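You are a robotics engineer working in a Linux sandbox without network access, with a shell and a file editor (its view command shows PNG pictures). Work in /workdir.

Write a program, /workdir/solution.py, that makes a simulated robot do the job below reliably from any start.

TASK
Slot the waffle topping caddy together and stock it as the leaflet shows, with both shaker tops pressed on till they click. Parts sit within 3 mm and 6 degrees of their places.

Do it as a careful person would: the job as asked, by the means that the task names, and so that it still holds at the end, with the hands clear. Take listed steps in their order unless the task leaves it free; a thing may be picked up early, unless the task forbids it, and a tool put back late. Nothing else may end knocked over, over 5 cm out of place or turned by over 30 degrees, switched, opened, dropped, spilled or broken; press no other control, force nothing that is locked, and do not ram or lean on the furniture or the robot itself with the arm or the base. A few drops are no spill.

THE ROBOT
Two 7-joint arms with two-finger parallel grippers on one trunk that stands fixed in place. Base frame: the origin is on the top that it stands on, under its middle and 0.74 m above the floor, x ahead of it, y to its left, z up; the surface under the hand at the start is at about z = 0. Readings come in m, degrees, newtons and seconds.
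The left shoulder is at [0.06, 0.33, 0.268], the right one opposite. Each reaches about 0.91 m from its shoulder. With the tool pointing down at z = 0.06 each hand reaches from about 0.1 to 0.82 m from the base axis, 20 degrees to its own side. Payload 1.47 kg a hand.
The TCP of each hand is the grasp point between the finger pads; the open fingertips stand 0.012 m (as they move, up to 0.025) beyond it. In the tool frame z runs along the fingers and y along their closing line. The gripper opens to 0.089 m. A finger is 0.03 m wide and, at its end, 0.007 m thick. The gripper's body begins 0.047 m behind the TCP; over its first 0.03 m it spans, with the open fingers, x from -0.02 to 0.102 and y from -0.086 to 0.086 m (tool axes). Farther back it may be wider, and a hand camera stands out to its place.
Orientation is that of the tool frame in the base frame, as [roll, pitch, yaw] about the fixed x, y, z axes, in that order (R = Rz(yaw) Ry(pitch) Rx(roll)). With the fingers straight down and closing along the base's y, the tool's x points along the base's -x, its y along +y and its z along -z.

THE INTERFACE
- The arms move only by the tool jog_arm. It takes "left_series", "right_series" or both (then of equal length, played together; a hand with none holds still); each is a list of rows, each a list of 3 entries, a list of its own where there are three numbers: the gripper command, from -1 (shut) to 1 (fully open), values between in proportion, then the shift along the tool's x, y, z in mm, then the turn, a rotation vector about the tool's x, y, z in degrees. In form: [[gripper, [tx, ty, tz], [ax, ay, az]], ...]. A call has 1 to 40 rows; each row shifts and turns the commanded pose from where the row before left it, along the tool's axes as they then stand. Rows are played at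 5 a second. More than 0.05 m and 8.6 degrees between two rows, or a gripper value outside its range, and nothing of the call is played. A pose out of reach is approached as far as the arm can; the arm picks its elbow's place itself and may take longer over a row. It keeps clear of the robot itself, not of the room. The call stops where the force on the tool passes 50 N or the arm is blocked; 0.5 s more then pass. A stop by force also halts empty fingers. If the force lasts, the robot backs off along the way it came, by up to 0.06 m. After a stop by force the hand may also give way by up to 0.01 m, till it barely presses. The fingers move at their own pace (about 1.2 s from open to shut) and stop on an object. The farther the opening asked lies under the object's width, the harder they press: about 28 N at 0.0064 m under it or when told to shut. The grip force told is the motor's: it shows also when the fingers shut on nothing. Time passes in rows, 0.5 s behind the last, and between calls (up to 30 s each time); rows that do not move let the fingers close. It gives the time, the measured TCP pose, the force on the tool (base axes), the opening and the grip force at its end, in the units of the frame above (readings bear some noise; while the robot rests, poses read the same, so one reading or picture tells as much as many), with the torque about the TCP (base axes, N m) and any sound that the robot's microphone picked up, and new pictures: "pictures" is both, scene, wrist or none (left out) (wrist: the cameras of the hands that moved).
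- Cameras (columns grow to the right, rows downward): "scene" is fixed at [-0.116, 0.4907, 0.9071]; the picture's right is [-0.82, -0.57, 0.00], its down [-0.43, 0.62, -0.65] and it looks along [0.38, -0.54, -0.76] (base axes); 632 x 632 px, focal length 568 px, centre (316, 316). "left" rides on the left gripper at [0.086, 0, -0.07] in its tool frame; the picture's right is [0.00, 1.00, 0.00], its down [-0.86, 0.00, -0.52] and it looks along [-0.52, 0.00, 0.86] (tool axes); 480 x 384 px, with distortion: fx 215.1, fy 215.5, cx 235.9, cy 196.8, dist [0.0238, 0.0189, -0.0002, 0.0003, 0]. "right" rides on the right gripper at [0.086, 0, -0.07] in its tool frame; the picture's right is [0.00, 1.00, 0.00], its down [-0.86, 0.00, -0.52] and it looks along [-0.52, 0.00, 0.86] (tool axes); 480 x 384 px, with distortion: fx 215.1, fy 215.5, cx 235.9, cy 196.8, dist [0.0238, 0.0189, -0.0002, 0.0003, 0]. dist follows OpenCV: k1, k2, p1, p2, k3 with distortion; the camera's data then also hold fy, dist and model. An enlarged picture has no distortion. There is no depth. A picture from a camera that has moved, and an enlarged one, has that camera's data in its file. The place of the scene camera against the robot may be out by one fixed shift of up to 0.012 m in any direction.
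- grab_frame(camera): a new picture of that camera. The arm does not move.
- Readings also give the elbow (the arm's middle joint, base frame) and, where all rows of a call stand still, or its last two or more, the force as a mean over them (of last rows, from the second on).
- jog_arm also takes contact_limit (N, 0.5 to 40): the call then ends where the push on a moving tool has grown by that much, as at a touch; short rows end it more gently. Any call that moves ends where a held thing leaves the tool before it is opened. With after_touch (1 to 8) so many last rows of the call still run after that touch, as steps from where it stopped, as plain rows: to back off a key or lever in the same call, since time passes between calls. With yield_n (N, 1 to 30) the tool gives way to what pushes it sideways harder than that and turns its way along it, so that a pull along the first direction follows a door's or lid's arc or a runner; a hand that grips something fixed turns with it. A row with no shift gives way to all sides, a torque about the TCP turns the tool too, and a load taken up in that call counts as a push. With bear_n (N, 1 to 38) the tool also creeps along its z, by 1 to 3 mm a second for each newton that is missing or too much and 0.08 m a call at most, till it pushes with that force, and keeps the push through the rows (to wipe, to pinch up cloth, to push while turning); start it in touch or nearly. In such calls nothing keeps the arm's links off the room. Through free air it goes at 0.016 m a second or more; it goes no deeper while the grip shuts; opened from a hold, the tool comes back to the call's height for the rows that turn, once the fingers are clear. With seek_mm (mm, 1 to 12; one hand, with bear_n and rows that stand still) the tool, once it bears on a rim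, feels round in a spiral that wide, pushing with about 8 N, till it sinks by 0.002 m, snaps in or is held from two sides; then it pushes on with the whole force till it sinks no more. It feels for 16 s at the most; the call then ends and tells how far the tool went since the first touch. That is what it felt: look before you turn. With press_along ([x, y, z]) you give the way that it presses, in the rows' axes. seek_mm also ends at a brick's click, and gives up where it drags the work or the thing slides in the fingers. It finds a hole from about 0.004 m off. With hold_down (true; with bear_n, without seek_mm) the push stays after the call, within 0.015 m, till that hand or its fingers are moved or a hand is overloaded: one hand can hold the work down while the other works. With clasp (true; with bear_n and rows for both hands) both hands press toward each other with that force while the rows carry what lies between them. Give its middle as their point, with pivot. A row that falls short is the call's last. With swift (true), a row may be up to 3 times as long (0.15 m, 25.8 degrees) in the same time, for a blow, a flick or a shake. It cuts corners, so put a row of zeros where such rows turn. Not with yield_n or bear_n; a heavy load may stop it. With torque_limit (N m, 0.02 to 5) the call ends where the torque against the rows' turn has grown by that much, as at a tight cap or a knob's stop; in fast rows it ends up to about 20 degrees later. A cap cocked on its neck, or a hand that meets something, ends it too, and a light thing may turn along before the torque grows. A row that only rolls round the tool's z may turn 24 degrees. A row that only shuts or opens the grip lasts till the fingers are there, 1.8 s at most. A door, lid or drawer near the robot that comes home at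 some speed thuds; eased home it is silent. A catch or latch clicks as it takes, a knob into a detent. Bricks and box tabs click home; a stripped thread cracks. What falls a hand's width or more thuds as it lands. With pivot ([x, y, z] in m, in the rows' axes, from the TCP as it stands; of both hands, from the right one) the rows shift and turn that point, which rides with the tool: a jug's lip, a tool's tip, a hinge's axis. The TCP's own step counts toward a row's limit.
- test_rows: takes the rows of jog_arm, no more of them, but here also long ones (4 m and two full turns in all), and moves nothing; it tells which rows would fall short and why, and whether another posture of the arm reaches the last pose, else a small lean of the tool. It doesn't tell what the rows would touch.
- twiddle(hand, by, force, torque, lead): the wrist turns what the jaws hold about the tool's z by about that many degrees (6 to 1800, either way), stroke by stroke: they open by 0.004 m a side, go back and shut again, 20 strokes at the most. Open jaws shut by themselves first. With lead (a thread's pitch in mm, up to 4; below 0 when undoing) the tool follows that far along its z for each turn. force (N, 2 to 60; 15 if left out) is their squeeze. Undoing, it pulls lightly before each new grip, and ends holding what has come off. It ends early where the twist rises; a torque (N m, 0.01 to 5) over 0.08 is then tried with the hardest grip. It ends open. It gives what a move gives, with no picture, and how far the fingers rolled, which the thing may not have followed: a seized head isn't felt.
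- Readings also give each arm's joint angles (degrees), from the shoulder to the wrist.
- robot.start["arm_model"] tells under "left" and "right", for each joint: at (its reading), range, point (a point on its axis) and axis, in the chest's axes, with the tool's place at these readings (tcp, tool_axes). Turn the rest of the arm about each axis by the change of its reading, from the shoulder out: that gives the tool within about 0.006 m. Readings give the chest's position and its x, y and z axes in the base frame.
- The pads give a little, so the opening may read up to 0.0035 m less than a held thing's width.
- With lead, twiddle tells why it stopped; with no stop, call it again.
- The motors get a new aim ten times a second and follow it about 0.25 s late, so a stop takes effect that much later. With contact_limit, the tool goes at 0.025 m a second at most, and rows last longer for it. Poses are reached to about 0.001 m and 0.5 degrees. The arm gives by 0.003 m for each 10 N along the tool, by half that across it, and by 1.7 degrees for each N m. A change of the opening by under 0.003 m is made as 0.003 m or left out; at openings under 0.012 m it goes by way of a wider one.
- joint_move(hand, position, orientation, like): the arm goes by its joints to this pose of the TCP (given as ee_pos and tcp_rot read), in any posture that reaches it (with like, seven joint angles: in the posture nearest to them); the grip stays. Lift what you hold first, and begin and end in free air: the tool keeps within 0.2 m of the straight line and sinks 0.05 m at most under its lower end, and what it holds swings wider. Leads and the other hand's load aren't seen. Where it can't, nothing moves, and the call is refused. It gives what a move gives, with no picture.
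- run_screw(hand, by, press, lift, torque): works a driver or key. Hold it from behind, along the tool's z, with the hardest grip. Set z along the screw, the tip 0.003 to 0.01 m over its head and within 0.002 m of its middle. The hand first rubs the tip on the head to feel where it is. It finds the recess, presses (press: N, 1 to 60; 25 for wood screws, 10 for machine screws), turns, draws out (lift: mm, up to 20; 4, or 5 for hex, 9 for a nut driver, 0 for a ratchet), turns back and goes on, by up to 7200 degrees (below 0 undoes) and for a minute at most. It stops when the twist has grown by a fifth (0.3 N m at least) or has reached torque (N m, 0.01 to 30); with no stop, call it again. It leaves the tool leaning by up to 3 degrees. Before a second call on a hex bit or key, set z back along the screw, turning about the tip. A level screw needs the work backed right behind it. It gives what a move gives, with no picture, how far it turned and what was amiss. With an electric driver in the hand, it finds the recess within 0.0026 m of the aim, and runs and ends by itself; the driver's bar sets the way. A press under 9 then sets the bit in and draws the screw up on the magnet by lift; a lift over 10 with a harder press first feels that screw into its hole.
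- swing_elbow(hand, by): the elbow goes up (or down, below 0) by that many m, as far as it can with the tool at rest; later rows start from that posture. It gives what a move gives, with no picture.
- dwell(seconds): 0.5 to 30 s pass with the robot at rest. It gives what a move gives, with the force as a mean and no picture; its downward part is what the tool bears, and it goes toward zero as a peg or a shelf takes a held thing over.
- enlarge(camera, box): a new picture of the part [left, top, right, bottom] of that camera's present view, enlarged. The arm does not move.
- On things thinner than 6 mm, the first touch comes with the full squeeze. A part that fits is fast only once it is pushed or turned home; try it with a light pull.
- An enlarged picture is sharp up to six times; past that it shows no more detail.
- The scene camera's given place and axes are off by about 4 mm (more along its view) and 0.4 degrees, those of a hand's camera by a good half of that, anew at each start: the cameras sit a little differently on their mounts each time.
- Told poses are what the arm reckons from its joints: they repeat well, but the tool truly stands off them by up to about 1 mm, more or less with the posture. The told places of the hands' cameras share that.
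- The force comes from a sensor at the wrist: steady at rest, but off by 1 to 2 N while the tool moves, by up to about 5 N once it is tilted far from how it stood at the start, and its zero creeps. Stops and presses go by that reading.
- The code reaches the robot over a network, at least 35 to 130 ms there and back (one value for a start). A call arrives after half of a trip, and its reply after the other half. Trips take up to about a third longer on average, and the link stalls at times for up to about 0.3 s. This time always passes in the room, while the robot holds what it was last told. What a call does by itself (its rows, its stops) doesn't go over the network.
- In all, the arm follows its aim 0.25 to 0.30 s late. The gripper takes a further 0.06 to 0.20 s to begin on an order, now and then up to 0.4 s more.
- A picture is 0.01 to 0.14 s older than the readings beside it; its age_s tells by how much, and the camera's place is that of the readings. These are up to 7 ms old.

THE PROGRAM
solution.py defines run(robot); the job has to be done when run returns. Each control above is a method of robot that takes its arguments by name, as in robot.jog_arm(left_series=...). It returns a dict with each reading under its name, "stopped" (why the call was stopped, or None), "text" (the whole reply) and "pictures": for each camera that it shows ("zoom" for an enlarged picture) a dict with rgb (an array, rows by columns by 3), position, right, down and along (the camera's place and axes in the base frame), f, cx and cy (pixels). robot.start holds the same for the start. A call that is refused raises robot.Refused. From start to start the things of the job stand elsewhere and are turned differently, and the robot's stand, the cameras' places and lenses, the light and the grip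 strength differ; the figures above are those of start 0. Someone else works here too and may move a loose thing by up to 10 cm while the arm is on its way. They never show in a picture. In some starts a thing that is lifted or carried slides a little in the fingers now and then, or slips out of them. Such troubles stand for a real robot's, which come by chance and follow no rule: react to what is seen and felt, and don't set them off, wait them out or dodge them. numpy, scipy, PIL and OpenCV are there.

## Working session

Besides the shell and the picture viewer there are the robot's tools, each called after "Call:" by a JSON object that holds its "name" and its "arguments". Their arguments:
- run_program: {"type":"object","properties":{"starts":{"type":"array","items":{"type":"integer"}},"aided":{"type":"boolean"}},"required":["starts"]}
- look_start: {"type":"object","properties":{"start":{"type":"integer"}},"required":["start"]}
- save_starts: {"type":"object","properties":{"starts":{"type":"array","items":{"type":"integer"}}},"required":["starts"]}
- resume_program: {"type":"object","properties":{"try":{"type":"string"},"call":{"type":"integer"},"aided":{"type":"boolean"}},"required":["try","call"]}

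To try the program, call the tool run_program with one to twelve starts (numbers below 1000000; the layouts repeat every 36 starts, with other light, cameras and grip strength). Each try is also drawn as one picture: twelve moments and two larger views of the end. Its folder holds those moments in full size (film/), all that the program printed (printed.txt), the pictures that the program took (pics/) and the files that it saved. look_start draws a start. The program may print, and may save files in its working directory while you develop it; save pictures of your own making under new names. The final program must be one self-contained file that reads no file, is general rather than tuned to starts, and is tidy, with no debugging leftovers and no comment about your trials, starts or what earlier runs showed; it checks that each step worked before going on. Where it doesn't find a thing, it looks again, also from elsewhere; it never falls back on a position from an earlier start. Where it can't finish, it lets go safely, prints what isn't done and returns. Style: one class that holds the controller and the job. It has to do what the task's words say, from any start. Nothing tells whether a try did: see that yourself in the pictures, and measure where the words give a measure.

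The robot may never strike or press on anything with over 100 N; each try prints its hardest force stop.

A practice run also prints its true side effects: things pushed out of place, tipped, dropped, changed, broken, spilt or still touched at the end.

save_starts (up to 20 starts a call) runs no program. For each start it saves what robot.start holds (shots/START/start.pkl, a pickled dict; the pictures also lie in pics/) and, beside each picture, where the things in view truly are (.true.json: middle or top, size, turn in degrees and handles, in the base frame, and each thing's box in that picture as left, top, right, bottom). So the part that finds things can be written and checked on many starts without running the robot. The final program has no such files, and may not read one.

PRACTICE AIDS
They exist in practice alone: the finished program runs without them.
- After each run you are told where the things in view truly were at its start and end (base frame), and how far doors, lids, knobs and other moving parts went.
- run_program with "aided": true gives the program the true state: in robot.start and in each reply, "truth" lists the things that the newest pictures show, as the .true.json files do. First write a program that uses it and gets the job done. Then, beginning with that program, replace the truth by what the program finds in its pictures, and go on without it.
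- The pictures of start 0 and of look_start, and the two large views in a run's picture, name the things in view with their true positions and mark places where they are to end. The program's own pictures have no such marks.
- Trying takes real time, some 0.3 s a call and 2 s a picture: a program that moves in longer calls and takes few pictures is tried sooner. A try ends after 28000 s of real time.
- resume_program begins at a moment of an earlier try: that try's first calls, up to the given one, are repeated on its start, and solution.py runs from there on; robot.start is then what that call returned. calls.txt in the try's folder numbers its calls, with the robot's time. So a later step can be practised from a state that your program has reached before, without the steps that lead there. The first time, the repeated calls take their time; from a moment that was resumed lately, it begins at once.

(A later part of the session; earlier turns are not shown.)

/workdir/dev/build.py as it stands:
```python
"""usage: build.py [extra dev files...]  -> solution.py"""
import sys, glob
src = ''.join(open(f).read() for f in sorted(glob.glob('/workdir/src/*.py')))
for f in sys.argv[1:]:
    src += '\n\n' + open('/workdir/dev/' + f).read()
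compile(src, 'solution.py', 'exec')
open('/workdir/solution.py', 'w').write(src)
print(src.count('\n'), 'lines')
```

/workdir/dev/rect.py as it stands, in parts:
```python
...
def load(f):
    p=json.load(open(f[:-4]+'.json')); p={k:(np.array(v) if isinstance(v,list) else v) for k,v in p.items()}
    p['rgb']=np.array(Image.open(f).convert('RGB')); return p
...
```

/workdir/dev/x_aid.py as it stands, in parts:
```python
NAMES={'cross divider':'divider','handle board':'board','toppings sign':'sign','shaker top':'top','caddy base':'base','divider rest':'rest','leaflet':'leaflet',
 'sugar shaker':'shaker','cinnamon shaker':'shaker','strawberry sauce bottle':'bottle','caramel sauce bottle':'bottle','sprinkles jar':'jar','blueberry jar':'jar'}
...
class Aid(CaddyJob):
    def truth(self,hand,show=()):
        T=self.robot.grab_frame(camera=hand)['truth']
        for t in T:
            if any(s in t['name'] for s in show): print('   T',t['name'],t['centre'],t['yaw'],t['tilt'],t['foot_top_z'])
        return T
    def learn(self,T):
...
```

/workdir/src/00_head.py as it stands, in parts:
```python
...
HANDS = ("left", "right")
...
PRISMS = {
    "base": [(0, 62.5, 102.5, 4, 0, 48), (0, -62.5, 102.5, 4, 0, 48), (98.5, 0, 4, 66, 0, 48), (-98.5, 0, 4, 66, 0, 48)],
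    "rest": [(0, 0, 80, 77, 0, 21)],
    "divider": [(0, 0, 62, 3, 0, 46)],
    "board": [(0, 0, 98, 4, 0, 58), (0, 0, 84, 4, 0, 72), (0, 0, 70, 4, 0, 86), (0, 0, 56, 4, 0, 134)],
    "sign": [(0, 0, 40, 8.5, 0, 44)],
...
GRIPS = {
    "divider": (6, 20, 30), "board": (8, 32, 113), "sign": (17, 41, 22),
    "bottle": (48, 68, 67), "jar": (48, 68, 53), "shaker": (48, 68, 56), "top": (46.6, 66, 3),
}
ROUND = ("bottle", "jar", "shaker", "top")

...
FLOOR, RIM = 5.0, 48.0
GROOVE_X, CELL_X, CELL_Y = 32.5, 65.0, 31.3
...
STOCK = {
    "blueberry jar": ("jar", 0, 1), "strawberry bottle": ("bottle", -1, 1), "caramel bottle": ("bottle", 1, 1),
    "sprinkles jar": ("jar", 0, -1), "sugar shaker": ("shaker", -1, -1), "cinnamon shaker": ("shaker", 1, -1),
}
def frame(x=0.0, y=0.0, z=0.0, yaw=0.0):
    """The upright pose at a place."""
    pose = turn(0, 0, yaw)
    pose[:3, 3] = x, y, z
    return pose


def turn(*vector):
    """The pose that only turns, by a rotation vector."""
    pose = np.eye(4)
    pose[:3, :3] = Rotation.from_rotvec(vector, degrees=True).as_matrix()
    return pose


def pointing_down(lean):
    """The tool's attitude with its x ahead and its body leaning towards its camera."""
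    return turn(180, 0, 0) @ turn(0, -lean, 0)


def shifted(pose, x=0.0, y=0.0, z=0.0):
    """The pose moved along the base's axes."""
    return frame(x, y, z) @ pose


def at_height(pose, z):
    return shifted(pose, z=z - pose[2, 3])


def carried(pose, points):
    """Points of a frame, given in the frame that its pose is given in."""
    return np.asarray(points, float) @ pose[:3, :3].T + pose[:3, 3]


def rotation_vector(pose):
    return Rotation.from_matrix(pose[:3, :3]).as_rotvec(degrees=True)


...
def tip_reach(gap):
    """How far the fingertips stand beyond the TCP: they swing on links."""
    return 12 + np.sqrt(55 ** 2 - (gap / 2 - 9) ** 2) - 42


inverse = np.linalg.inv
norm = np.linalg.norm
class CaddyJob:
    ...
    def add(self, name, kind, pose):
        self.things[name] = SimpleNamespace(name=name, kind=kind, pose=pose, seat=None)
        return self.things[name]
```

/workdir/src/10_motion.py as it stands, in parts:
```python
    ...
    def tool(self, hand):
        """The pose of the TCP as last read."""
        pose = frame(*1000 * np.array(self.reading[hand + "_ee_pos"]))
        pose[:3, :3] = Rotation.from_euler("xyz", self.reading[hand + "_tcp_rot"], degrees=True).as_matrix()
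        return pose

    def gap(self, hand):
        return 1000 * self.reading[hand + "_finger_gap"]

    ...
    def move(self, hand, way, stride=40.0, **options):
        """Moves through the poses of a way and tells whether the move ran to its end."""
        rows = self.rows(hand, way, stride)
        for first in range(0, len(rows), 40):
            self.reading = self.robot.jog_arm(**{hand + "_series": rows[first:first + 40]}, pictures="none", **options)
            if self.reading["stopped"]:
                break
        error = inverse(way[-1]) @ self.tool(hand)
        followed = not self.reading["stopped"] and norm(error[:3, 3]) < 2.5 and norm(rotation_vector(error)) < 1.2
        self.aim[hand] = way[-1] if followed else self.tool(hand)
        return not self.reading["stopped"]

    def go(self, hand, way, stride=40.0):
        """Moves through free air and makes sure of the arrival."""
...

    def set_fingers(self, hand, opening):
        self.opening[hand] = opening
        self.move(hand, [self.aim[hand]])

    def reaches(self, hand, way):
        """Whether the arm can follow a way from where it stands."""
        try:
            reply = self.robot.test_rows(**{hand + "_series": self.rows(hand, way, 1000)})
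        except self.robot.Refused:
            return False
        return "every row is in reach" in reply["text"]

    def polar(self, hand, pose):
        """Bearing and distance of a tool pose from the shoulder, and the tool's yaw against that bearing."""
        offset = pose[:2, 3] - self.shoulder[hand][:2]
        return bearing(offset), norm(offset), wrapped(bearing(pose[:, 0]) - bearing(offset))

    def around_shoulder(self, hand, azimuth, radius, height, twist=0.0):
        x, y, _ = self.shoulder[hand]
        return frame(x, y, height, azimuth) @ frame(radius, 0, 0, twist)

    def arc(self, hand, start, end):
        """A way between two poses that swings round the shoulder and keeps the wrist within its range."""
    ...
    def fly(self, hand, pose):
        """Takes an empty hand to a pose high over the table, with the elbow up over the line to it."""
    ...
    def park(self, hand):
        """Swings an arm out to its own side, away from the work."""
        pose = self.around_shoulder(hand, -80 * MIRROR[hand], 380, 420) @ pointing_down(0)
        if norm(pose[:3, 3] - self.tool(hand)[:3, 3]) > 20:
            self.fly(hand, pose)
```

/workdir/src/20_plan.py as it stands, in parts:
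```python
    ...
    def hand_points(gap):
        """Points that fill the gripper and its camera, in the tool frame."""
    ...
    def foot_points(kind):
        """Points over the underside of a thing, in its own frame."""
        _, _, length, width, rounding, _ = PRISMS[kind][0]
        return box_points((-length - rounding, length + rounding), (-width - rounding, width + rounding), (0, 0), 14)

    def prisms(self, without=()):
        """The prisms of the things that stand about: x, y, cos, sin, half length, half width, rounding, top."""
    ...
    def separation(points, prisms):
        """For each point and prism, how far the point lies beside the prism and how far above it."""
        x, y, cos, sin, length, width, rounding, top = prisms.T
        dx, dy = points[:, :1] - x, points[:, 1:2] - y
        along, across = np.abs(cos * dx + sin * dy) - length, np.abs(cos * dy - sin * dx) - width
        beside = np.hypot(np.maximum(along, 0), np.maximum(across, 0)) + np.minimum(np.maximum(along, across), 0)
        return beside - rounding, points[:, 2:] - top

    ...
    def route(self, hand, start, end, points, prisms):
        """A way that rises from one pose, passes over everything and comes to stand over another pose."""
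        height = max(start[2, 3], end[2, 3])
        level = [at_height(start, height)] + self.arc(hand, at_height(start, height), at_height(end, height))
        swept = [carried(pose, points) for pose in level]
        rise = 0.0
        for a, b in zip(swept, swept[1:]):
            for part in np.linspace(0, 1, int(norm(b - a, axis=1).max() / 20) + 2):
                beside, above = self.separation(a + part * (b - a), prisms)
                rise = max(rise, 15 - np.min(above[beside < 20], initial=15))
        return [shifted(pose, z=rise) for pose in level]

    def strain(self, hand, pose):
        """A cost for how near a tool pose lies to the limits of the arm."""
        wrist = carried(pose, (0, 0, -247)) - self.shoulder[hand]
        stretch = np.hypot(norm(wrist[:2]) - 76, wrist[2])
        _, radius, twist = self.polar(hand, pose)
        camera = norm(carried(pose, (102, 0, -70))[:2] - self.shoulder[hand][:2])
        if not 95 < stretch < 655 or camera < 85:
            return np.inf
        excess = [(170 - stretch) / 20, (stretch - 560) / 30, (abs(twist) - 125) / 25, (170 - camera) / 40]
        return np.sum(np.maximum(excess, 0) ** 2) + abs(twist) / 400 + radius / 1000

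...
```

Call:
{"name": "run_program", "arguments": {"starts": [0], "aided": true}}

```text
start 0: the program ran to its end; ended at 140 s after 64 calls; force stops 0; side effects: tc cross0 is still touched; picture: runs/014_start0/film.png
truly, at the start (base frame, m): cross divider middle [0.408, 0.213, 0.028], turned -67.0 degrees; cross divider middle [0.459, 0.235, 0.028], turned -67.0 degrees; handle board middle [0.509, 0.256, 0.072], turned -67.0 degrees; toppings sign middle [0.221, 0.202, 0.022], turned 80.0 degrees; sugar shaker middle [0.411, -0.317, 0.043], turned -29.0 degrees; cinnamon shaker middle [0.344, -0.169, 0.043], turned 159.0 degrees; strawberry sauce bottle middle [0.142, -0.195, 0.065], turned 1.0 degrees; caramel sauce bottle middle [0.3, -0.275, 0.065], turned -114.0 degrees; sprinkles jar middle [0.201, -0.283, 0.044], turned -165.0 degrees; blueberry jar middle [0.161, -0.016, 0.044], turned -93.0 degrees; shaker top middle [0.409, 0.058, 0.009], turned -13.0 degrees; shaker top middle [0.432, -0.14, 0.009], turned 33.0 degrees; divider rest middle [0.459, 0.235, 0.011], turned -67.0 degrees; leaflet middle [0.6, -0.309, 0.133], turned -94.0 degrees; caddy base middle [0.289, 0.014, 0.024], turned -93.0 degrees; scrap tray middle [0.433, 0.571, 0.015], turned -93.0 degrees
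truly, at the end (base frame, m): cross divider middle [0.287, 0.044, 0.085], turned -1.0 degrees; cross divider middle [0.459, 0.235, 0.028], turned -67.0 degrees; handle board middle [0.509, 0.256, 0.072], turned -67.0 degrees; toppings sign middle [0.221, 0.202, 0.022], turned 80.0 degrees; sugar shaker middle [0.411, -0.317, 0.043], turned -29.0 degrees; cinnamon shaker middle [0.344, -0.169, 0.043], turned 159.0 degrees; strawberry sauce bottle middle [0.142, -0.195, 0.065], turned 1.0 degrees; caramel sauce bottle middle [0.3, -0.275, 0.065], turned -114.0 degrees; sprinkles jar middle [0.201, -0.283, 0.044], turned -165.0 degrees; blueberry jar middle [0.161, -0.016, 0.044], turned -93.0 degrees; shaker top middle [0.409, 0.058, 0.009], turned -13.0 degrees; caddy base middle [0.29, 0.009, 0.024], turned -96.0 degrees; divider rest middle [0.459, 0.235, 0.011], turned -67.0 degrees
)
   ring 0.8 ([-0.99, -2.02, 42.13], [0.2, 0.0, 0.1], [-1.2, -0.4, 2.7], 41.8) None
   ring 1.6 ([0.23, -2.46, 41.43], [0.2, -0.1, 0.2], [-0.8, -0.6, 2.3], 45.2) None
   ring 2.4 ([0.53, -2.65, 41.13], [0.1, -0.2, 0.1], [1.0, -0.5, 2.1], 50.0) None
   ring 3.2 ([1.77, -3.17, 39.93], [-0.0, -0.0, 0.1], [-0.8, -1.5, 2.4], 56.0) None
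   T caddy base [0.293, 0.011, 0.024] -93.0 0 [0.0, 0.048]
own -1.5 1.5 ([-2.12, 2.34, 44.03], [-0.0, 0.1, 0.2], [0.0, -0.2, 0.0], 58.7)
   bear ([-1.7, 2.34, 40.03], [0.4, 0.1, -0.0], [-1.0, 0.1, 3.4], 60.1)
   ring 0.8 ([-1.09, 1.41, 40.43], [-0.3, 0.1, 0.0], [-1.0, -0.1, 3.3], 62.3) None
   T caddy base [0.293, 0.011, 0.024] -93.0 0 [0.0, 0.048]
own 0 -3 ([0.81, -2.33, 44.03], [0.0, -0.3, 0.0], [0.0, 0.0, 0.0], 64.8)
   bear ([0.42, -2.44, 40.13], [0.0, -0.1, 0.0], [-0.2, 0.2, 1.1], 66.2)
   ring 0.8 ([0.57, -3.44, 39.93], [0.0, -0.1, 0.0], [-0.4, 0.0, 1.2], 68.4) None
   T caddy base [0.293, 0.011, 0.024] -93.0 0 [0.0, 0.048]
seek 0 2 ([0.58, 2.17, 44.13], [0.0, -0.2, 0.0], [-0.2, 0.0, -0.1], 71.1)
stopped in row 5 (left hand): it sank and bears again, or is held from two sides; the commanded pose is now the measured one
   ([-0.96, 1.12, 29.35], [-0.04, 6.2, -1.09], [0.1, -0.2, -0.1], 75.3)
   T caddy base [0.292, 0.011, 0.024] -92.0 0 [0.0, 0.048]
seek 2 0 ([2.3, 0.04, 44.83], [0.2, -0.2, -0.3], [0.2, -0.1, -0.1], 79.1)
stopped in row 5 (left hand): it sank and bears again, or is held from two sides; the commanded pose is now the measured one
   ([0.62, -0.67, 23.38], [0.25, 5.5, -1.01], [-0.1, 0.0, 1.3], 83.7)
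   T caddy base [0.292, 0.012, 0.024] -92.0 0 [0.0, 0.048]
seek -2 -2 ([-1.49, -2.44, 45.13], [-0.2, -0.2, 0.2], [0.0, -0.1, 0.0], 87.8)
stopped in row 5 (left hand): it sank and bears again, or is held from two sides; the commanded pose is now the measured one
   ([-1.72, -4.08, 21.87], [-0.48, 2.2, -0.89], [-0.5, 0.6, 1.3], 91.3)
   T caddy base [0.291, 0.012, 0.024] -92.0 0 [0.0, 0.048]
seek -1.5 1.5 ([-1.12, 1.98, 45.23], [0.0, -0.2, 0.1], [-0.4, 0.0, 0.0], 95.0)
: [[1.0, 0.0, 0.0001], [0.0, 1.0, 0.0], [-0.0001, 0.0, 1.0]]
   ([-5.15, -1.78, 20.53], [-0.6, 0.21, -1.3], [-0.5, -4.7, 8.3], 113.5)
   T caddy base [0.288, 0.013, 0.024] -96.0 0 [0.0, 0.048]
seek 0 -3 ([-0.04, -2.57, 44.33], [0.3, 0.2, -0.1], [0.0, 0.0, -0.2], 118.0)
: [[1.0, 0.0, 0.0001], [0.0, 1.0, 0.0], [-0.0001, 0.0, 1.0]]
   ([0.1, -1.28, 18.13], [0.7, 0.31, 1.3], [-1.9, 5.0, 9.7], 136.6)
   T caddy base [0.29, 0.009, 0.024] -96.0 0 [0.0, 0.048]
```

```bash
cd /workdir && tail -n +10 runs/014_start0/printed.txt | cut -c1-230
```

```text
   T caddy base [0.289, 0.014, 0.024] -93.0 0 [0.0, 0.048]
   T divider rest [0.459, 0.235, 0.011] -67.0 0 [0.0, 0.021]
own 0 2 ([-0.33, 2.43, 44.73], [-0.0, 0.0, -0.3], [-0.2, -0.2, -0.4], 21.3)
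   bear ([-0.7, 1.91, 39.43], [-0.0, 0.0, -0.3], [-0.5, -1.1, 0.2], 22.7)
   ring 0.8 ([1.12, 1.61, 31.63], [-0.1, 0.1, 0.2], [-1.1, -0.5, 0.1], 24.9) None
   T caddy base [0.29, 0.016, 0.024] -93.0 0 [0.0, 0.048]
own 2 0 ([2.78, 0.49, 44.43], [0.0, -0.0, 0.2], [0.2, -0.2, -0.3], 28.0)
   bear ([2.69, 0.19, 42.73], [0.0, -0.0, 0.2], [-2.2, 1.2, 5.0], 29.4)
   ring 0.8 ([2.79, 0.2, 42.73], [-0.1, -0.0, 0.1], [-2.6, -0.4, 3.6], 31.6) None
   ring 1.6 ([3.71, -0.15, 31.53], [-0.1, 0.1, 0.1], [-0.4, -1.4, -0.6], 35.0) None
   T caddy base [0.292, 0.013, 0.024] -93.0 0 [0.0, 0.048]
own -2 -2 ([-1.91, -1.76, 44.53], [0.0, -0.0, 0.2], [-0.1, -0.1, -0.2], 38.1)
   bear ([-1.68, -2.06, 42.93], [0.3, 0.1, -0.0], [-0.7, 0.4, 4.2], 39.6)
   ring 0.8 ([-0.99, -2.02, 42.13], [0.2, 0.0, 0.1], [-1.2, -0.4, 2.7], 41.8) None
   ring 1.6 ([0.23, -2.46, 41.43], [0.2, -0.1, 0.2], [-0.8, -0.6, 2.3], 45.2) None
   ring 2.4 ([0.53, -2.65, 41.13], [0.1, -0.2, 0.1], [1.0, -0.5, 2.1], 50.0) None
   ring 3.2 ([1.77, -3.17, 39.93], [-0.0, -0.0, 0.1], [-0.8, -1.5, 2.4], 56.0) None
   T caddy base [0.293, 0.011, 0.024] -93.0 0 [0.0, 0.048]
own -1.5 1.5 ([-2.12, 2.34, 44.03], [-0.0, 0.1, 0.2], [0.0, -0.2, 0.0], 58.7)
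   bear ([-1.7, 2.34, 40.03], [0.4, 0.1, -0.0], [-1.0, 0.1, 3.4], 60.1)
   ring 0.8 ([-1.09, 1.41, 40.43], [-0.3, 0.1, 0.0], [-1.0, -0.1, 3.3], 62.3) None
   T caddy base [0.293, 0.011, 0.024] -93.0 0 [0.0, 0.048]
own 0 -3 ([0.81, -2.33, 44.03], [0.0, -0.3, 0.0], [0.0, 0.0, 0.0], 64.8)
   bear ([0.42, -2.44, 40.13], [0.0, -0.1, 0.0], [-0.2, 0.2, 1.1], 66.2)
   ring 0.8 ([0.57, -3.44, 39.93], [0.0, -0.1, 0.0], [-0.4, 0.0, 1.2], 68.4) None
   T caddy base [0.293, 0.011, 0.024] -93.0 0 [0.0, 0.048]
seek 0 2 ([0.58, 2.17, 44.13], [0.0, -0.2, 0.0], [-0.2, 0.0, -0.1], 71.1)
stopped in row 5 (left hand): it sank and bears again, or is held from two sides; the commanded pose is now the measured one
   ([-0.96, 1.12, 29.35], [-0.04, 6.2, -1.09], [0.1, -0.2, -0.1], 75.3)
   T caddy base [0.292, 0.011, 0.024] -92.0 0 [0.0, 0.048]
seek 2 0 ([2.3, 0.04, 44.83], [0.2, -0.2, -0.3], [0.2, -0.1, -0.1], 79.1)
stopped in row 5 (left hand): it sank and bears again, or is held from two sides; the commanded pose is now the measured one
   ([0.62, -0.67, 23.38], [0.25, 5.5, -1.01], [-0.1, 0.0, 1.3], 83.7)
   T caddy base [0.292, 0.012, 0.024] -92.0 0 [0.0, 0.048]
seek -2 -2 ([-1.49, -2.44, 45.13], [-0.2, -0.2, 0.2], [0.0, -0.1, 0.0], 87.8)
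stopped in row 5 (left hand): it sank and bears again, or is held from two sides; the commanded pose is now the measured one
   ([-1.72, -4.08, 21.87], [-0.48, 2.2, -0.89], [-0.5, 0.6, 1.3], 91.3)
   T caddy base [0.291, 0.012, 0.024] -92.0 0 [0.0, 0.048]
seek -1.5 1.5 ([-1.12, 1.98, 45.23], [0.0, -0.2, 0.1], [-0.4, 0.0, 0.0], 95.0)
: [[1.0, 0.0, 0.0001], [0.0, 1.0, 0.0], [-0.0001, 0.0, 1.0]]
   ([-5.15, -1.78, 20.53], [-0.6, 0.21, -1.3], [-0.5, -4.7, 8.3], 113.5)
   T caddy base [0.288, 0.013, 0.024] -96.0 0 [0.0, 0.048]
seek 0 -3 ([-0.04, -2.57, 44.33], [0.3, 0.2, -0.1], [0.0, 0.0, -0.2], 118.0)
: [[1.0, 0.0, 0.0001], [0.0, 1.0, 0.0], [-0.0001, 0.0, 1.0]]
   ([0.1, -1.28, 18.13], [0.7, 0.31, 1.3], [-1.9, 5.0, 9.7], 136.6)
   T caddy base [0.29, 0.009, 0.024] -96.0 0 [0.0, 0.048]
```

```bash
cd /workdir && cat > dev/x2.py <<'E'
def run(robot):
    import pickle
    j=Aid(robot); L=[]
    j.park('right')
    for h,g in(('left',frame(290,46,170,-3)@pointing_down(0)),('left',frame(290,14,200,-93)@pointing_down(0))):
        j.fly(h,at_height(g,380)); j.go(h,[g])
        def mv(rows):
            j.reading=robot.jog_arm(**{h+'_series':[[1,list(r),[0,0,0]] for r in rows]},pictures='none')
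            e=inverse(g)@j.tool(h); return np.r_[e[:3,3],rotation_vector(e)]
        for mode in range(4):
          for i in range(8):
            up=[8,8,4,20][mode]
            a=mv([(0,0,-up/2)]*2+[(0,0,0)]+[(0,0,up/4)]*4+[(0,0,0)]*[0,6,0,0][mode])
            b=mv([(0,0,1)]*3); c=mv([(0,0,1)]*3); mv([(0,0,-6)])
            L.append((mode,a,b,c))
    pickle.dump(L,open('log.pkl','wb'))
E
python dev/build.py x_aid.py x2.py
```

```text
369 lines
```

Call:
{"name": "run_program", "arguments": {"starts": [0]}}

```text
start 0: the program ran to its end; ended at 373 s after 264 calls; force stops 0; side effects: none; picture: runs/015_start0/film.png
truly, at the start (base frame, m): cross divider middle [0.408, 0.213, 0.028], turned -67.0 degrees; cross divider middle [0.459, 0.235, 0.028], turned -67.0 degrees; handle board middle [0.509, 0.256, 0.072], turned -67.0 degrees; toppings sign middle [0.221, 0.202, 0.022], turned 80.0 degrees; sugar shaker middle [0.411, -0.317, 0.043], turned -29.0 degrees; cinnamon shaker middle [0.344, -0.169, 0.043], turned 159.0 degrees; strawberry sauce bottle middle [0.142, -0.195, 0.065], turned 1.0 degrees; caramel sauce bottle middle [0.3, -0.275, 0.065], turned -114.0 degrees; sprinkles jar middle [0.201, -0.283, 0.044], turned -165.0 degrees; blueberry jar middle [0.161, -0.016, 0.044], turned -93.0 degrees; shaker top middle [0.409, 0.058, 0.009], turned -13.0 degrees; shaker top middle [0.432, -0.14, 0.009], turned 33.0 degrees; divider rest middle [0.459, 0.235, 0.011], turned -67.0 degrees; leaflet middle [0.6, -0.309, 0.133], turned -94.0 degrees; caddy base middle [0.289, 0.014, 0.024], turned -93.0 degrees; scrap tray middle [0.433, 0.571, 0.015], turned -93.0 degrees
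truly, at the end (base frame, m): cross divider middle [0.408, 0.213, 0.028], turned -67.0 degrees; cross divider middle [0.459, 0.235, 0.028], turned -67.0 degrees; handle board middle [0.509, 0.256, 0.072], turned -67.0 degrees; toppings sign middle [0.221, 0.202, 0.022], turned 80.0 degrees; sugar shaker middle [0.411, -0.317, 0.043], turned -29.0 degrees; cinnamon shaker middle [0.344, -0.169, 0.043], turned 159.0 degrees; strawberry sauce bottle middle [0.142, -0.195, 0.065], turned 1.0 degrees; caramel sauce bottle middle [0.3, -0.275, 0.065], turned -114.0 degrees; sprinkles jar middle [0.201, -0.283, 0.044], turned -165.0 degrees; blueberry jar middle [0.161, -0.016, 0.044], turned -93.0 degrees; shaker top middle [0.409, 0.058, 0.009], turned -13.0 degrees; caddy base middle [0.289, 0.014, 0.024], turned -93.0 degrees; divider rest middle [0.459, 0.235, 0.011], turned -67.0 degrees
```

```bash
cd /workdir && python - <<'E'
import pickle,numpy as np,glob
np.set_printoptions(precision=2,suppress=True,linewidth=200)
L=pickle.load(open(sorted(glob.glob('runs/*_start0/log.pkl'))[-1],'rb'))
for k in range(8):
    B=L[k*8:k*8+8]; A=np.array([b[1:] for b in B])
    print('mode',B[0][0],'mean xy',A[:,:,:2].mean(0).ravel(),'sd',A[:,:,:2].std(0).ravel(),'z',A[:,:,2].mean(0),A[:,:,2].std(0),'rot sd',A[:,1,3:].std(0))
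for b in L[:8]+L[40:44]: print(b[1][[0,1,2,3,4]],b[2][[0,1,2,3,4]],b[3][[0,1,2,3,4]])
E
```

```text
mode 0 mean xy [-0.51  0.05 -0.34  0.27 -0.35  0.29] sd [0.25 0.15 0.19 0.15 0.17 0.14] z [0.36 3.1  5.91] [0.24 0.34 0.22] rot sd [0.03 0.   0.  ]
mode 1 mean xy [-0.37  0.12 -0.35  0.04 -0.31  0.08] sd [0.22 0.17 0.17 0.13 0.21 0.11] z [-0.1   3.22  6.07] [0.14 0.24 0.4 ] rot sd [0. 0. 0.]
mode 2 mean xy [-0.28  0.08 -0.27  0.13 -0.23  0.19] sd [0.22 0.18 0.25 0.27 0.16 0.23] z [0.12 3.3  5.77] [0.23 0.32 0.32] rot sd [0.03 0.   0.  ]
mode 3 mean xy [-0.13 -0.13 -0.01 -0.04 -0.11 -0.09] sd [0.2  0.17 0.1  0.18 0.21 0.17] z [0.31 2.91 6.15] [0.29 0.34 0.18] rot sd [0. 0. 0.]
mode 0 mean xy [-0.36 -0.58 -0.52 -0.52 -0.46 -0.46] sd [0.2  0.31 0.17 0.31 0.21 0.31] z [0.06 3.25 6.16] [0.35 0.37 0.37] rot sd [0. 0. 0.]
mode 1 mean xy [-0.32 -0.43 -0.38 -0.31 -0.4  -0.28] sd [0.19 0.26 0.16 0.08 0.14 0.11] z [-0.09  3.09  6.22] [0.22 0.41 0.32] rot sd [0.   0.03 0.  ]
mode 2 mean xy [-0.47 -0.58 -0.56 -0.46 -0.49 -0.44] sd [0.25 0.22 0.22 0.2  0.22 0.13] z [-0.11  3.36  6.07] [0.26 0.2  0.38] rot sd [0. 0. 0.]
mode 3 mean xy [-0.43 -0.83 -0.69 -0.67 -0.64 -0.71] sd [0.1  0.13 0.23 0.16 0.13 0.13] z [-0.05  3.35  6.15] [0.29 0.42 0.35] rot sd [0. 0. 0.]
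[-0.11 -0.09  0.6   0.    0.1 ] [-0.07  0.5   2.7  -0.1   0.1 ] [-0.09  0.2   6.1  -0.1   0.1 ]
[-0.5  -0.07  0.3   0.    0.1 ] [-0.1   0.01  3.4   0.    0.1 ] [-0.08  0.3   5.7   0.    0.1 ]
[-0.21 -0.19  0.7   0.    0.1 ] [-0.19  0.11  2.9   0.    0.1 ] [-0.4   0.02  6.2   0.    0.1 ]
[-0.39  0.22 -0.    0.    0.1 ] [-0.28  0.42  3.3   0.    0.1 ] [-0.39  0.22  5.7  -0.1   0.1 ]
[-0.9   0.05  0.1   0.    0.1 ] [-0.58  0.33  3.6   0.    0.1 ] [-0.48  0.33  5.6   0.    0.1 ]
[-0.59  0.13  0.2   0.    0.1 ] [-0.48  0.33  2.7   0.    0.1 ] [-0.47  0.53  6.2   0.    0.1 ]
[-0.69  0.24  0.6   0.    0.1 ] [-0.49  0.23  2.8   0.    0.1 ] [-0.58  0.33  5.9   0.    0.1 ]
[-0.69  0.14  0.4   0.    0.1 ] [-0.49  0.23  3.4   0.    0.1 ] [-0.28  0.42  5.9   0.    0.1 ]
[-0.21 -0.19 -0.3   0.    0.1 ] [-0.32 -0.38  3.2  -0.    0.  ] [-0.33 -0.48  6.4  -0.    0.  ]
[-0.43 -0.58  0.    0.    0.1 ] [-0.31 -0.18  3.7  -0.    0.  ] [-0.42 -0.28  6.2  -0.    0.  ]
[-0.32 -0.38 -0.1   0.    0.1 ] [-0.11 -0.19  3.5  -0.    0.  ] [-0.32 -0.28  5.8  -0.    0.  ]
[-0.51 -0.17  0.2   0.    0.1 ] [-0.52 -0.27  2.8  -0.    0.  ] [-0.4  -0.08  6.7  -0.    0.  ]
```

```bash
cd /workdir
python - <<'E'
s=open('src/10_motion.py').read()
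a=s.index("        error = inverse(way[-1]) @ self.tool(hand)"); b=s.index("    def set_fingers")
s=s[:a]+'''        # Rows add to the pose last commanded, which isn't told: it is reckoned, and drawn towards the readings.
        error = inverse(way[-1]) @ self.tool(hand)
        shift, spin = error[:3, 3], rotation_vector(error)
        if self.reading["stopped"] or norm(shift) > 2.5 or norm(spin) > 1.2:
            self.aim[hand] = self.tool(hand)
        else:
            self.aim[hand] = way[-1] @ frame(*shift / 3) @ turn(*spin / 3)
        return not self.reading["stopped"]

    def go(self, hand, way, stride=40.0):
        """Moves through free air and makes sure of the arrival."""
        for _ in range(3):
            if not self.move(hand, way, stride):
                raise RuntimeError(f"the {hand} arm was stopped ({self.reading['stopped']})")
            way = way[-1:]
            error = inverse(way[0]) @ self.tool(hand)
            if norm(error[:3, 3]) < 2 and norm(rotation_vector(error)) < 0.8:
                return
        if norm(error[:3, 3]) > 8:
            raise RuntimeError(f"the {hand} arm fell short")

    def settle(self, hand, pose, point, tolerance=0.3):
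        """Brings a point of the tool frame exactly over its place, always from the same side as the joints stick."""
        aim = pose
        for _ in range(5):
            self.go(hand, [shifted(aim, 2.5, 2.5, 6), shifted(aim, z=4), aim], 8)
            error = inverse(self.tool(hand)) @ pose
            miss = carried(pose, point) - carried(self.tool(hand), point)
            spin = rotation_vector(error)
            if norm(miss[:2]) < tolerance and abs(spin[2]) < tolerance:
                return
            aim = shifted(self.aim[hand], *miss) @ frame(*point) @ turn(*spin) @ frame(*-point)

    def lower(self, hand, depth, stride, limit):
        """Goes straight down until it touches with that force, and tells whether it met nothing."""
        return self.move(hand, [shifted(self.aim[hand], z=-depth)], stride, contact_limit=limit)

    def lift(self, hand, height, stride=10.0):
        self.go(hand, [shifted(self.aim[hand], z=height)], stride)

'''+s[b:]
open('src/10_motion.py','w').write(s)
s=open('src/20_plan.py').read()
a=s.index("        height = max(start[2, 3], end[2, 3])"); b=s.index("    def strain")
s=s[:a]+'''        flat = [at_height(start, 0)] + self.arc(hand, at_height(start, 0), at_height(end, 0))
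        swept = [carried(pose, points) for pose in flat]
        safe = 0.0
        for a, b in zip(swept, swept[1:]):
            for part in np.linspace(0, 1, int(norm(b - a, axis=1).max() / 20) + 2):
                beside, above = self.separation(a + part * (b - a), prisms)
                safe = max(safe, 15 - np.min(above[beside < 20], initial=15))
        first, last = (at_height(pose, max(safe, pose[2, 3])) for pose in (start, end))
        return [first] + self.arc(hand, first, last) + [end]

'''+s[b:]
s=s.replace("A way that rises from one pose, passes over everything and comes to stand over another pose.","A way from one pose to another that rises as far as points of the tool frame need to pass over all prisms.")
open('src/20_plan.py','w').write(s)
s=open('src/00_head.py').read()
s=s.replace('''ROUND = (''','''# How far over its seat the foot of a part is when it can first touch the caddy.
ENTRY = {"divider": 43, "board": 46, "sign": 14, "bottle": 46, "jar": 46, "shaker": 46, "top": 12}
ROUND = (''')
s=s.replace("seat=None)","placed=False)")
open('src/00_head.py','w').write(s)
E
cat > src/50_job.py <<'E'

    # ---------------------------------------------------------------- handling

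    def hover_height(self, thing):
        """How far over its grip the hand stands to look at a thing."""
        return PRISMS[thing.kind][-1][-1] - GRIPS[thing.kind][2] + 25

    def crowded_by_board(self, thing):
        """The way from the handle board to a divider that stands so close that the knuckles don't fit between."""
        board = self.things["board"]
        if thing.kind == "divider" and not board.placed:
            offset = carried(inverse(thing.pose), board.pose[:3, 3])
            if abs(offset[1]) < 75 and abs(offset[0]) < 100:
                return -np.sign(offset[1]) * thing.pose[:3, 1]
        return None

    def ways(self, thing, option, start):
        """The way of the empty hand to over a thing, and the way of the thing from its grip to over its goal."""
        width, opening, _ = GRIPS[thing.kind]
        pick = thing.pose @ frame(yaw=option.spin) @ option.grasp
        hover = shifted(pick, z=self.hover_height(thing) + (70 if self.crowded_by_board(thing) is not None else 0))
        there = self.route(option.hand, start, hover, self.hand_points(opening), self.prisms())
        points = np.vstack([self.hand_points(width), carried(inverse(option.grasp), self.foot_points(thing.kind))])
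        over = shifted(option.goal, z=ENTRY[thing.kind] + 15) @ option.grasp
        return there, pick, self.route(option.hand, shifted(pick, z=20), over, points, self.prisms((thing.name,)))

    def choose(self, thing, goals):
        """Brings the arm that can best take a thing to a goal over the thing, and returns how it will do so."""
        beside = ("board",) if self.crowded_by_board(thing) is not None else ()
        options = self.options(thing, goals, beside=beside)
        for hand in dict.fromkeys(option.hand for option in options):
            self.park(HANDS[1 - HANDS.index(hand)])
            flown = None
            for option in [option for option in options if option.hand == hand][:14]:
                azimuth, radius, twist = self.polar(hand, thing.pose @ frame(yaw=option.spin) @ option.grasp)
                if flown is None or abs(twist - flown) > 100:
                    above = self.around_shoulder(hand, azimuth, np.clip(radius, 280, 480), 360, np.clip(twist, -150, 150))
                    self.fly(hand, above @ pointing_down(0))
                    flown = twist
                there, pick, onward = self.ways(thing, option, self.aim[hand])
                if self.reaches(hand, there + [pick] + onward + [option.goal @ option.grasp]):
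                    self.opening[hand] = GRIPS[thing.kind][1]
                    self.go(hand, there)
                    return option
        return None

    def grip_beside_board(self, hand, pick, foot, away):
        """Takes a divider next to the handle board: tilted away, so that a knuckle passes the handle's bar."""
        def tilted(angle, about):
            return frame(*about) @ turn(*np.cross((0, 0, 1), away) * angle) @ frame(*-about) @ pick

        tips = carried(pick, (0, 0, tip_reach(6)))
        self.opening[hand] = 15
        steep = tilted(12, tips + (0, 0, 8))
        self.go(hand, [shifted(steep, *away * 12 + (0, 0, 80)), shifted(steep, *away * 12 + (0, 0, 22))], 15)
        self.settle(hand, shifted(steep, z=21), np.array([0, 0, tip_reach(6)]), 0.8)
        if not self.move(hand, [shifted(steep, z=5), tilted(4, foot)], 4, contact_limit=5):
            return False
        self.set_fingers(hand, 0)
        self.go(hand, [self.aim[hand] @ frame(z=-20)], 5)
        self.go(hand, [shifted(self.aim[hand], *away * 14 + (0, 0, 12)), shifted(pick, *away * 24 + (0, 0, 45))], 8)
        return True

    def take(self, thing, goals):
        """Picks a thing up so that it can be set at one of its goals, and returns how it is held."""
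        for _ in range(5):
            option = self.choose(thing, goals)
            if option is None:
                raise RuntimeError(f"no arm can bring the {thing.name} to its place")
            hand, planned = option.hand, thing.pose
            self.locate(thing, hand)
            if norm(thing.pose[:2, 3] - planned[:2, 3]) > 6:
                continue
            pick = thing.pose @ frame(yaw=option.spin) @ option.grasp
            away = self.crowded_by_board(thing)
            if away is not None:
                gripped = self.grip_beside_board(hand, pick, thing.pose[:3, 3], away)
            else:
                self.settle(hand, shifted(pick, z=self.hover_height(thing) - 18), np.zeros(3), 0.8)
                gripped = self.lower(hand, self.aim[hand][2, 3] - pick[2, 3], 5, 5)
                if gripped:
                    self.set_fingers(hand, 0)
                    self.note("shut", hand, thing)
                    self.lift(hand, 20)
            if gripped and abs(self.gap(hand) - GRIPS[thing.kind][0] + 1) < 3:
                self.load[hand] = thing
                return option
            self.note("missed", hand, thing)
            self.set_fingers(hand, GRIPS[thing.kind][1])
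            self.lift(hand, self.hover_height(thing))
        raise RuntimeError(f"the {thing.name} can't be picked up")

    def insert(self, hand, thing, goal, grasp):
        """Lowers a held part into its seat, feeling for the way in with light taps."""
        entry, foot = ENTRY[thing.kind], inverse(grasp)[:3, 3]
        taps = [(0, 0), (0, 0), (0, 0.7), (0, -0.7), (0.8, 0), (-0.8, 0), (0.8, 0.8), (-0.8, -0.8), (0.8, -0.8), (-0.8, 0.8)]
        for x, y in taps + [(1.8 * x, 1.8 * y) for x, y in taps[2:]]:
            self.settle(hand, shifted(goal @ frame(x, y), z=entry + 3) @ grasp, foot)
            free = self.lower(hand, 10 if thing.kind == "board" else 7.5, 1, 3)
            self.note(f"tap {x} {y} {free}", hand, thing, goal, grasp)
            if free:
                break
        else:
            raise RuntimeError(f"the {thing.name} doesn't go in")
        height = lambda: (self.tool(hand) @ inverse(grasp))[2, 3] - goal[2, 3]
        if thing.kind != "top":
            self.lower(hand, height() - 3, 3, 8)
            self.note("near", hand, thing, goal, grasp)
        self.lower(hand, height() + 3, 1, 5)
        self.note("seat", hand, thing, goal, grasp)

    def release(self, hand, thing):
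        width = GRIPS[thing.kind][0]
        self.set_fingers(hand, width + (6 if thing.kind in ROUND else 9))
        self.load[hand] = None
        self.lift(hand, self.hover_height(thing), 8)

    def press(self, hand, top):
        """Presses a shaker top on with the shut fingertips."""
        self.set_fingers(hand, 0)
        on = top.pose @ frame(z=17) @ pointing_down(0) @ frame(z=-tip_reach(0))
        self.go(hand, [shifted(on, z=10)])
        self.lower(hand, 14, 1.5, 4)
        self.note("touch", hand, top)
        for force in (12, 24, 37):
            self.move(hand, [self.aim[hand]] * 8, bear_n=force)
            self.note(f"bear {force}", hand, top)
        self.aim[hand] = self.tool(hand)
        self.lift(hand, 40)

    # --------------------------------------------------------------------- job

    def seats(self, name):
        """The poses in which a part is in its place, in the frame of the base."""
        kind = self.things[name].kind
        if kind == "divider":
            return [frame(GROOVE_X * (-1 if name == "divider 1" else 1), 0, FLOOR, yaw) for yaw in (90, -90)]
        if kind in ("board", "sign"):
            return [frame(0, 0, FLOOR + (120 if kind == "sign" else 0), yaw) for yaw in (0, 180)]
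        _, column, row = STOCK[{"top 1": "sugar shaker", "top 2": "cinnamon shaker"}.get(name, name)]
        return [frame(column * CELL_X, row * CELL_Y, FLOOR + (74 if kind == "top" else 0), 90 * row)]

    def fit(self, name):
        thing, base = self.things[name], self.things["base"]
        option = self.take(thing, [base.pose @ seat for seat in self.seats(name)])
        hand, seat = option.hand, inverse(base.pose) @ option.goal
        self.note("lifted", hand, thing, look=True)
        points = np.vstack([self.hand_points(self.gap(hand)), carried(inverse(option.grasp), self.foot_points(thing.kind))])
        over = shifted(option.goal, z=ENTRY[thing.kind] + 15) @ option.grasp
        self.go(hand, self.route(hand, self.aim[hand], over, points, self.prisms((name,))))
        self.note("over", hand, thing, look=True)
        self.locate(base, hand)
        self.insert(hand, thing, base.pose @ seat, option.grasp)
        thing.pose, thing.placed = base.pose @ seat, True
        self.release(hand, thing)
        if thing.kind == "top":
            self.press(hand, thing)
        self.note("done", hand, thing, look=True)

    def work(self):
        self.survey()
        for name in ["divider 1", "divider 2", "board", *STOCK, "top 1", "top 2", "sign"]:
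            self.fit(name)
        for hand in HANDS:
            self.park(hand)
E
cat > dev/x3.py <<'E'
class A2(Aid):
    def note(self,tag,hand,thing,goal=None,grasp=None,look=False):
        r=self.reading; s=f"{r['time_s']:6.1f} {thing.name} {hand[0]} {tag} gap {self.gap(hand):.1f} z {self.tool(hand)[2,3]:.1f}"
        if goal is not None:
            e=inverse(goal)@self.tool(hand)@inverse(grasp); s+=f" e {np.round(e[:3,3],1).tolist()} {np.round(rotation_vector(e),1).tolist()}"
        s+=f" F{r[hand+'_contact_force']}"
        if look:
            c=[t for t in self.truth(hand) if NAMES.get(t['name'])==thing.kind]
            if c:
                t=min(c,key=lambda t:norm(np.array(t['centre'])*1000-self.tool(hand)[:3,3]))
                s+=f" T {np.round(carried(inverse(self.tool(hand)),np.array(t['centre'])*1000),1).tolist()} tilt {t['tilt']} {t['foot_top_z']}"
        extra=[l for l in r['text'].split('\n') if not l.startswith(('left','right','time_s','chest','stopped in row'))]
        print(s,r['stopped'] and r['stopped'][-60:] or '',extra or '')
    def survey(self):
        self.learn(self.robot.start['truth'])
        for h,vs in(('left',[(20,360,-14),(-15,450,-20),(-45,360,-14),(-75,300,-5)]),('right',[(-140,330,-8),(-90,360,-14),(-50,450,-20),(-15,450,-20),(0,330,-8),(30,450,-20),(50,360,-14),(78,300,-5)])):
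            self.park(HANDS[1-HANDS.index(h)])
            for a,r,l in vs:
                self.fly(h,self.around_shoulder(h,a,r,420)@pointing_down(l)); self.learn(self.truth(h))
        d1,d2,b=(self.things[n] for n in('divider 1','divider 2','board'))
        if norm(d1.pose[:2,3]-b.pose[:2,3])<norm(d2.pose[:2,3]-b.pose[:2,3]): d1.pose,d2.pose=d2.pose,d1.pose
        for t in self.things.values():
            if t.kind in ROUND: t.pose=frame(*t.pose[:3,3])
    def locate(self,thing,hand):
        c=[t for t in self.truth(hand) if NAMES.get(t['name'])==thing.kind and (thing.name not in STOCK or t['name'][:4]==thing.name[:4])]
        if not c: print('not seen',thing.name); return
        p=min(map(tpose,c),key=lambda p:norm(p[:2,3]-thing.pose[:2,3]))
        if thing.kind in ROUND: p=frame(*p[:3,3])
        if norm(p[:2,3]-thing.pose[:2,3])>2: print('MOVED',thing.name,np.round(p[:3,3]-thing.pose[:3,3]))
        thing.pose=p
def run(robot):
    j=A2(robot)
    try: j.work()
    except RuntimeError as e: print('FAIL',e)
E
python dev/build.py x_aid.py x3.py
```

```text
578 lines
```

Call:
{"name": "run_program", "arguments": {"starts": [0], "aided": true}}

```text
start 0: the program ran to its end; ended at 538 s after 364 calls; force stops 0; side effects: none; picture: runs/016_start0/film.png
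truly, at the start (base frame, m): cross divider middle [0.408, 0.213, 0.028], turned -67.0 degrees; cross divider middle [0.459, 0.235, 0.028], turned -67.0 degrees; handle board middle [0.509, 0.256, 0.072], turned -67.0 degrees; toppings sign middle [0.221, 0.202, 0.022], turned 80.0 degrees; sugar shaker middle [0.411, -0.317, 0.043], turned -29.0 degrees; cinnamon shaker middle [0.344, -0.169, 0.043], turned 159.0 degrees; strawberry sauce bottle middle [0.142, -0.195, 0.065], turned 1.0 degrees; caramel sauce bottle middle [0.3, -0.275, 0.065], turned -114.0 degrees; sprinkles jar middle [0.201, -0.283, 0.044], turned -165.0 degrees; blueberry jar middle [0.161, -0.016, 0.044], turned -93.0 degrees; shaker top middle [0.409, 0.058, 0.009], turned -13.0 degrees; shaker top middle [0.432, -0.14, 0.009], turned 33.0 degrees; divider rest middle [0.459, 0.235, 0.011], turned -67.0 degrees; leaflet middle [0.6, -0.309, 0.133], turned -94.0 degrees; caddy base middle [0.289, 0.014, 0.024], turned -93.0 degrees; scrap tray middle [0.433, 0.571, 0.015], turned -93.0 degrees
truly, at the end (base frame, m): cross divider middle [0.291, 0.047, 0.031], turned -3.0 degrees; cross divider middle [0.288, -0.018, 0.031], turned -3.0 degrees; handle board middle [0.289, 0.014, 0.075], turned -93.0 degrees; toppings sign middle [0.29, 0.014, 0.15], turned 87.0 degrees; sugar shaker middle [0.263, 0.08, 0.051], turned -152.0 degrees; cinnamon shaker middle [0.256, -0.048, 0.051], turned 36.0 degrees; strawberry sauce bottle middle [0.324, 0.078, 0.073], turned -92.0 degrees; caramel sauce bottle middle [0.317, -0.051, 0.073], turned -147.0 degrees; sprinkles jar middle [0.259, 0.016, 0.052], turned 11.0 degrees; blueberry jar middle [0.32, 0.013, 0.052], turned 84.0 degrees; shaker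 top middle [0.263, 0.08, 0.092], turned -167.0 degrees
ow's line, as far along as the tool got 
 426.7 top 1 l tap 0 0.7 False gap 45.6 z 117.2 e [-0.1, 0.4, 12.1] [0.0, 0.2, -0.2] F[0.0, -0.3, 0.0] ose now lies on the row's line, as far along as the tool got 
 432.8 top 1 l tap 0 -0.7 True gap 45.2 z 112.5 e [-0.4, -0.8, 7.4] [0.1, 0.0, 0.1] F[0.1, -0.7, -0.1]  
 435.1 top 1 l seat gap 45.2 z 108.4 e [-0.6, -0.4, 3.3] [0.1, 0.0, 0.1] F[-0.2, -0.2, 0.9] ose now lies on the row's line, as far along as the tool got 
 441.8 top 1 l touch gap 0.0 z 126.0 F[-0.2, -0.2, 0.7] ose now lies on the row's line, as far along as the tool got 
 443.9 top 1 l bear 12 gap 0.0 z 125.8 F[-1.9, 2.0, 12.3]  
 446.2 top 1 l bear 24 gap 0.0 z 124.8 F[-4.3, 4.4, 23.5]  ['heard: snap']
 448.4 top 1 l bear 37 gap 0.0 z 124.9 F[-6.4, 7.3, 37.9]  
 450.9 top 1 l done gap 0.0 z 165.4 F[0.0, -0.4, -0.1] T [1.8, 3.2, 73.4] tilt 0 [0.083, 0.1]  
 468.6 top 2 r shut gap 46.7 z 25.9 F[-0.4, 0.2, 0.0]  
 469.8 top 2 r lifted gap 46.7 z 45.8 F[-0.4, 0.2, -0.2] T [-0.6, -0.4, 16.8] tilt 0 [0.02, 0.037]  
 475.9 top 2 r over gap 45.6 z 130.8 F[-0.2, -0.1, -0.5] T [-0.5, 0.2, 16.8] tilt 0 [0.105, 0.122]  
 484.3 top 2 r tap 0 0 True gap 45.6 z 112.4 e [0.3, 0.2, 7.3] [0.1, 0.1, 0.2] F[-0.2, 0.1, -0.2]  
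 486.2 top 2 r seat gap 45.6 z 110.4 e [0.2, -0.2, 5.3] [0.1, 0.1, 0.2] F[-0.1, -0.6, 0.7] ose now lies on the row's line, as far along as the tool got 
 493.6 top 2 r touch gap 0.0 z 125.8 F[-0.4, 0.0, 0.6] ose now lies on the row's line, as far along as the tool got 
 495.8 top 2 r bear 12 gap 0.0 z 125.4 F[-1.9, -2.6, 12.0]  
 498.0 top 2 r bear 24 gap 0.0 z 125.7 F[-2.7, -5.2, 22.5]  
 500.2 top 2 r bear 37 gap 0.0 z 124.8 F[-6.0, -7.7, 38.4]  ['heard: snap']
 502.9 top 2 r done gap 0.0 z 164.2 F[-0.7, 0.0, 0.0] T [1.4, -4.2, 72.2] tilt 0 [0.083, 0.1]  
 519.3 sign r shut gap 17.2 z 46.7 F[-0.1, 0.0, 0.2]  
 520.5 sign r lifted gap 17.2 z 66.8 F[-0.5, 0.4, 0.1] T [-0.2, -0.6, 24.8] tilt 0 [0.02, 0.064]  
 523.4 sign r over gap 17.2 z 200.7 F[-0.5, 0.2, -0.6] T [-0.5, 0.0, 24.7] tilt 0 [0.154, 0.198]  
 527.0 sign r tap 0 0 True gap 17.2 z 181.4 e [0.3, -0.6, 9.4] [-0.2, -0.2, -0.0] F[-0.3, 0.0, -0.4]  
 528.2 sign r near gap 17.2 z 175.1 e [0.3, -0.5, 3.1] [-0.2, -0.1, -0.0] F[-0.5, -0.2, -0.4]  
 530.0 sign r seat gap 17.2 z 174.6 e [0.4, -0.9, 2.6] [-0.2, -0.1, -0.0] F[-0.6, -0.1, 0.8] ose now lies on the row's line, as far along as the tool got 
 533.0 sign r done gap 26.4 z 221.6 F[-0.5, 0.0, 0.2] T [0.3, 0.7, 71.6] tilt 0 [0.128, 0.172]
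```

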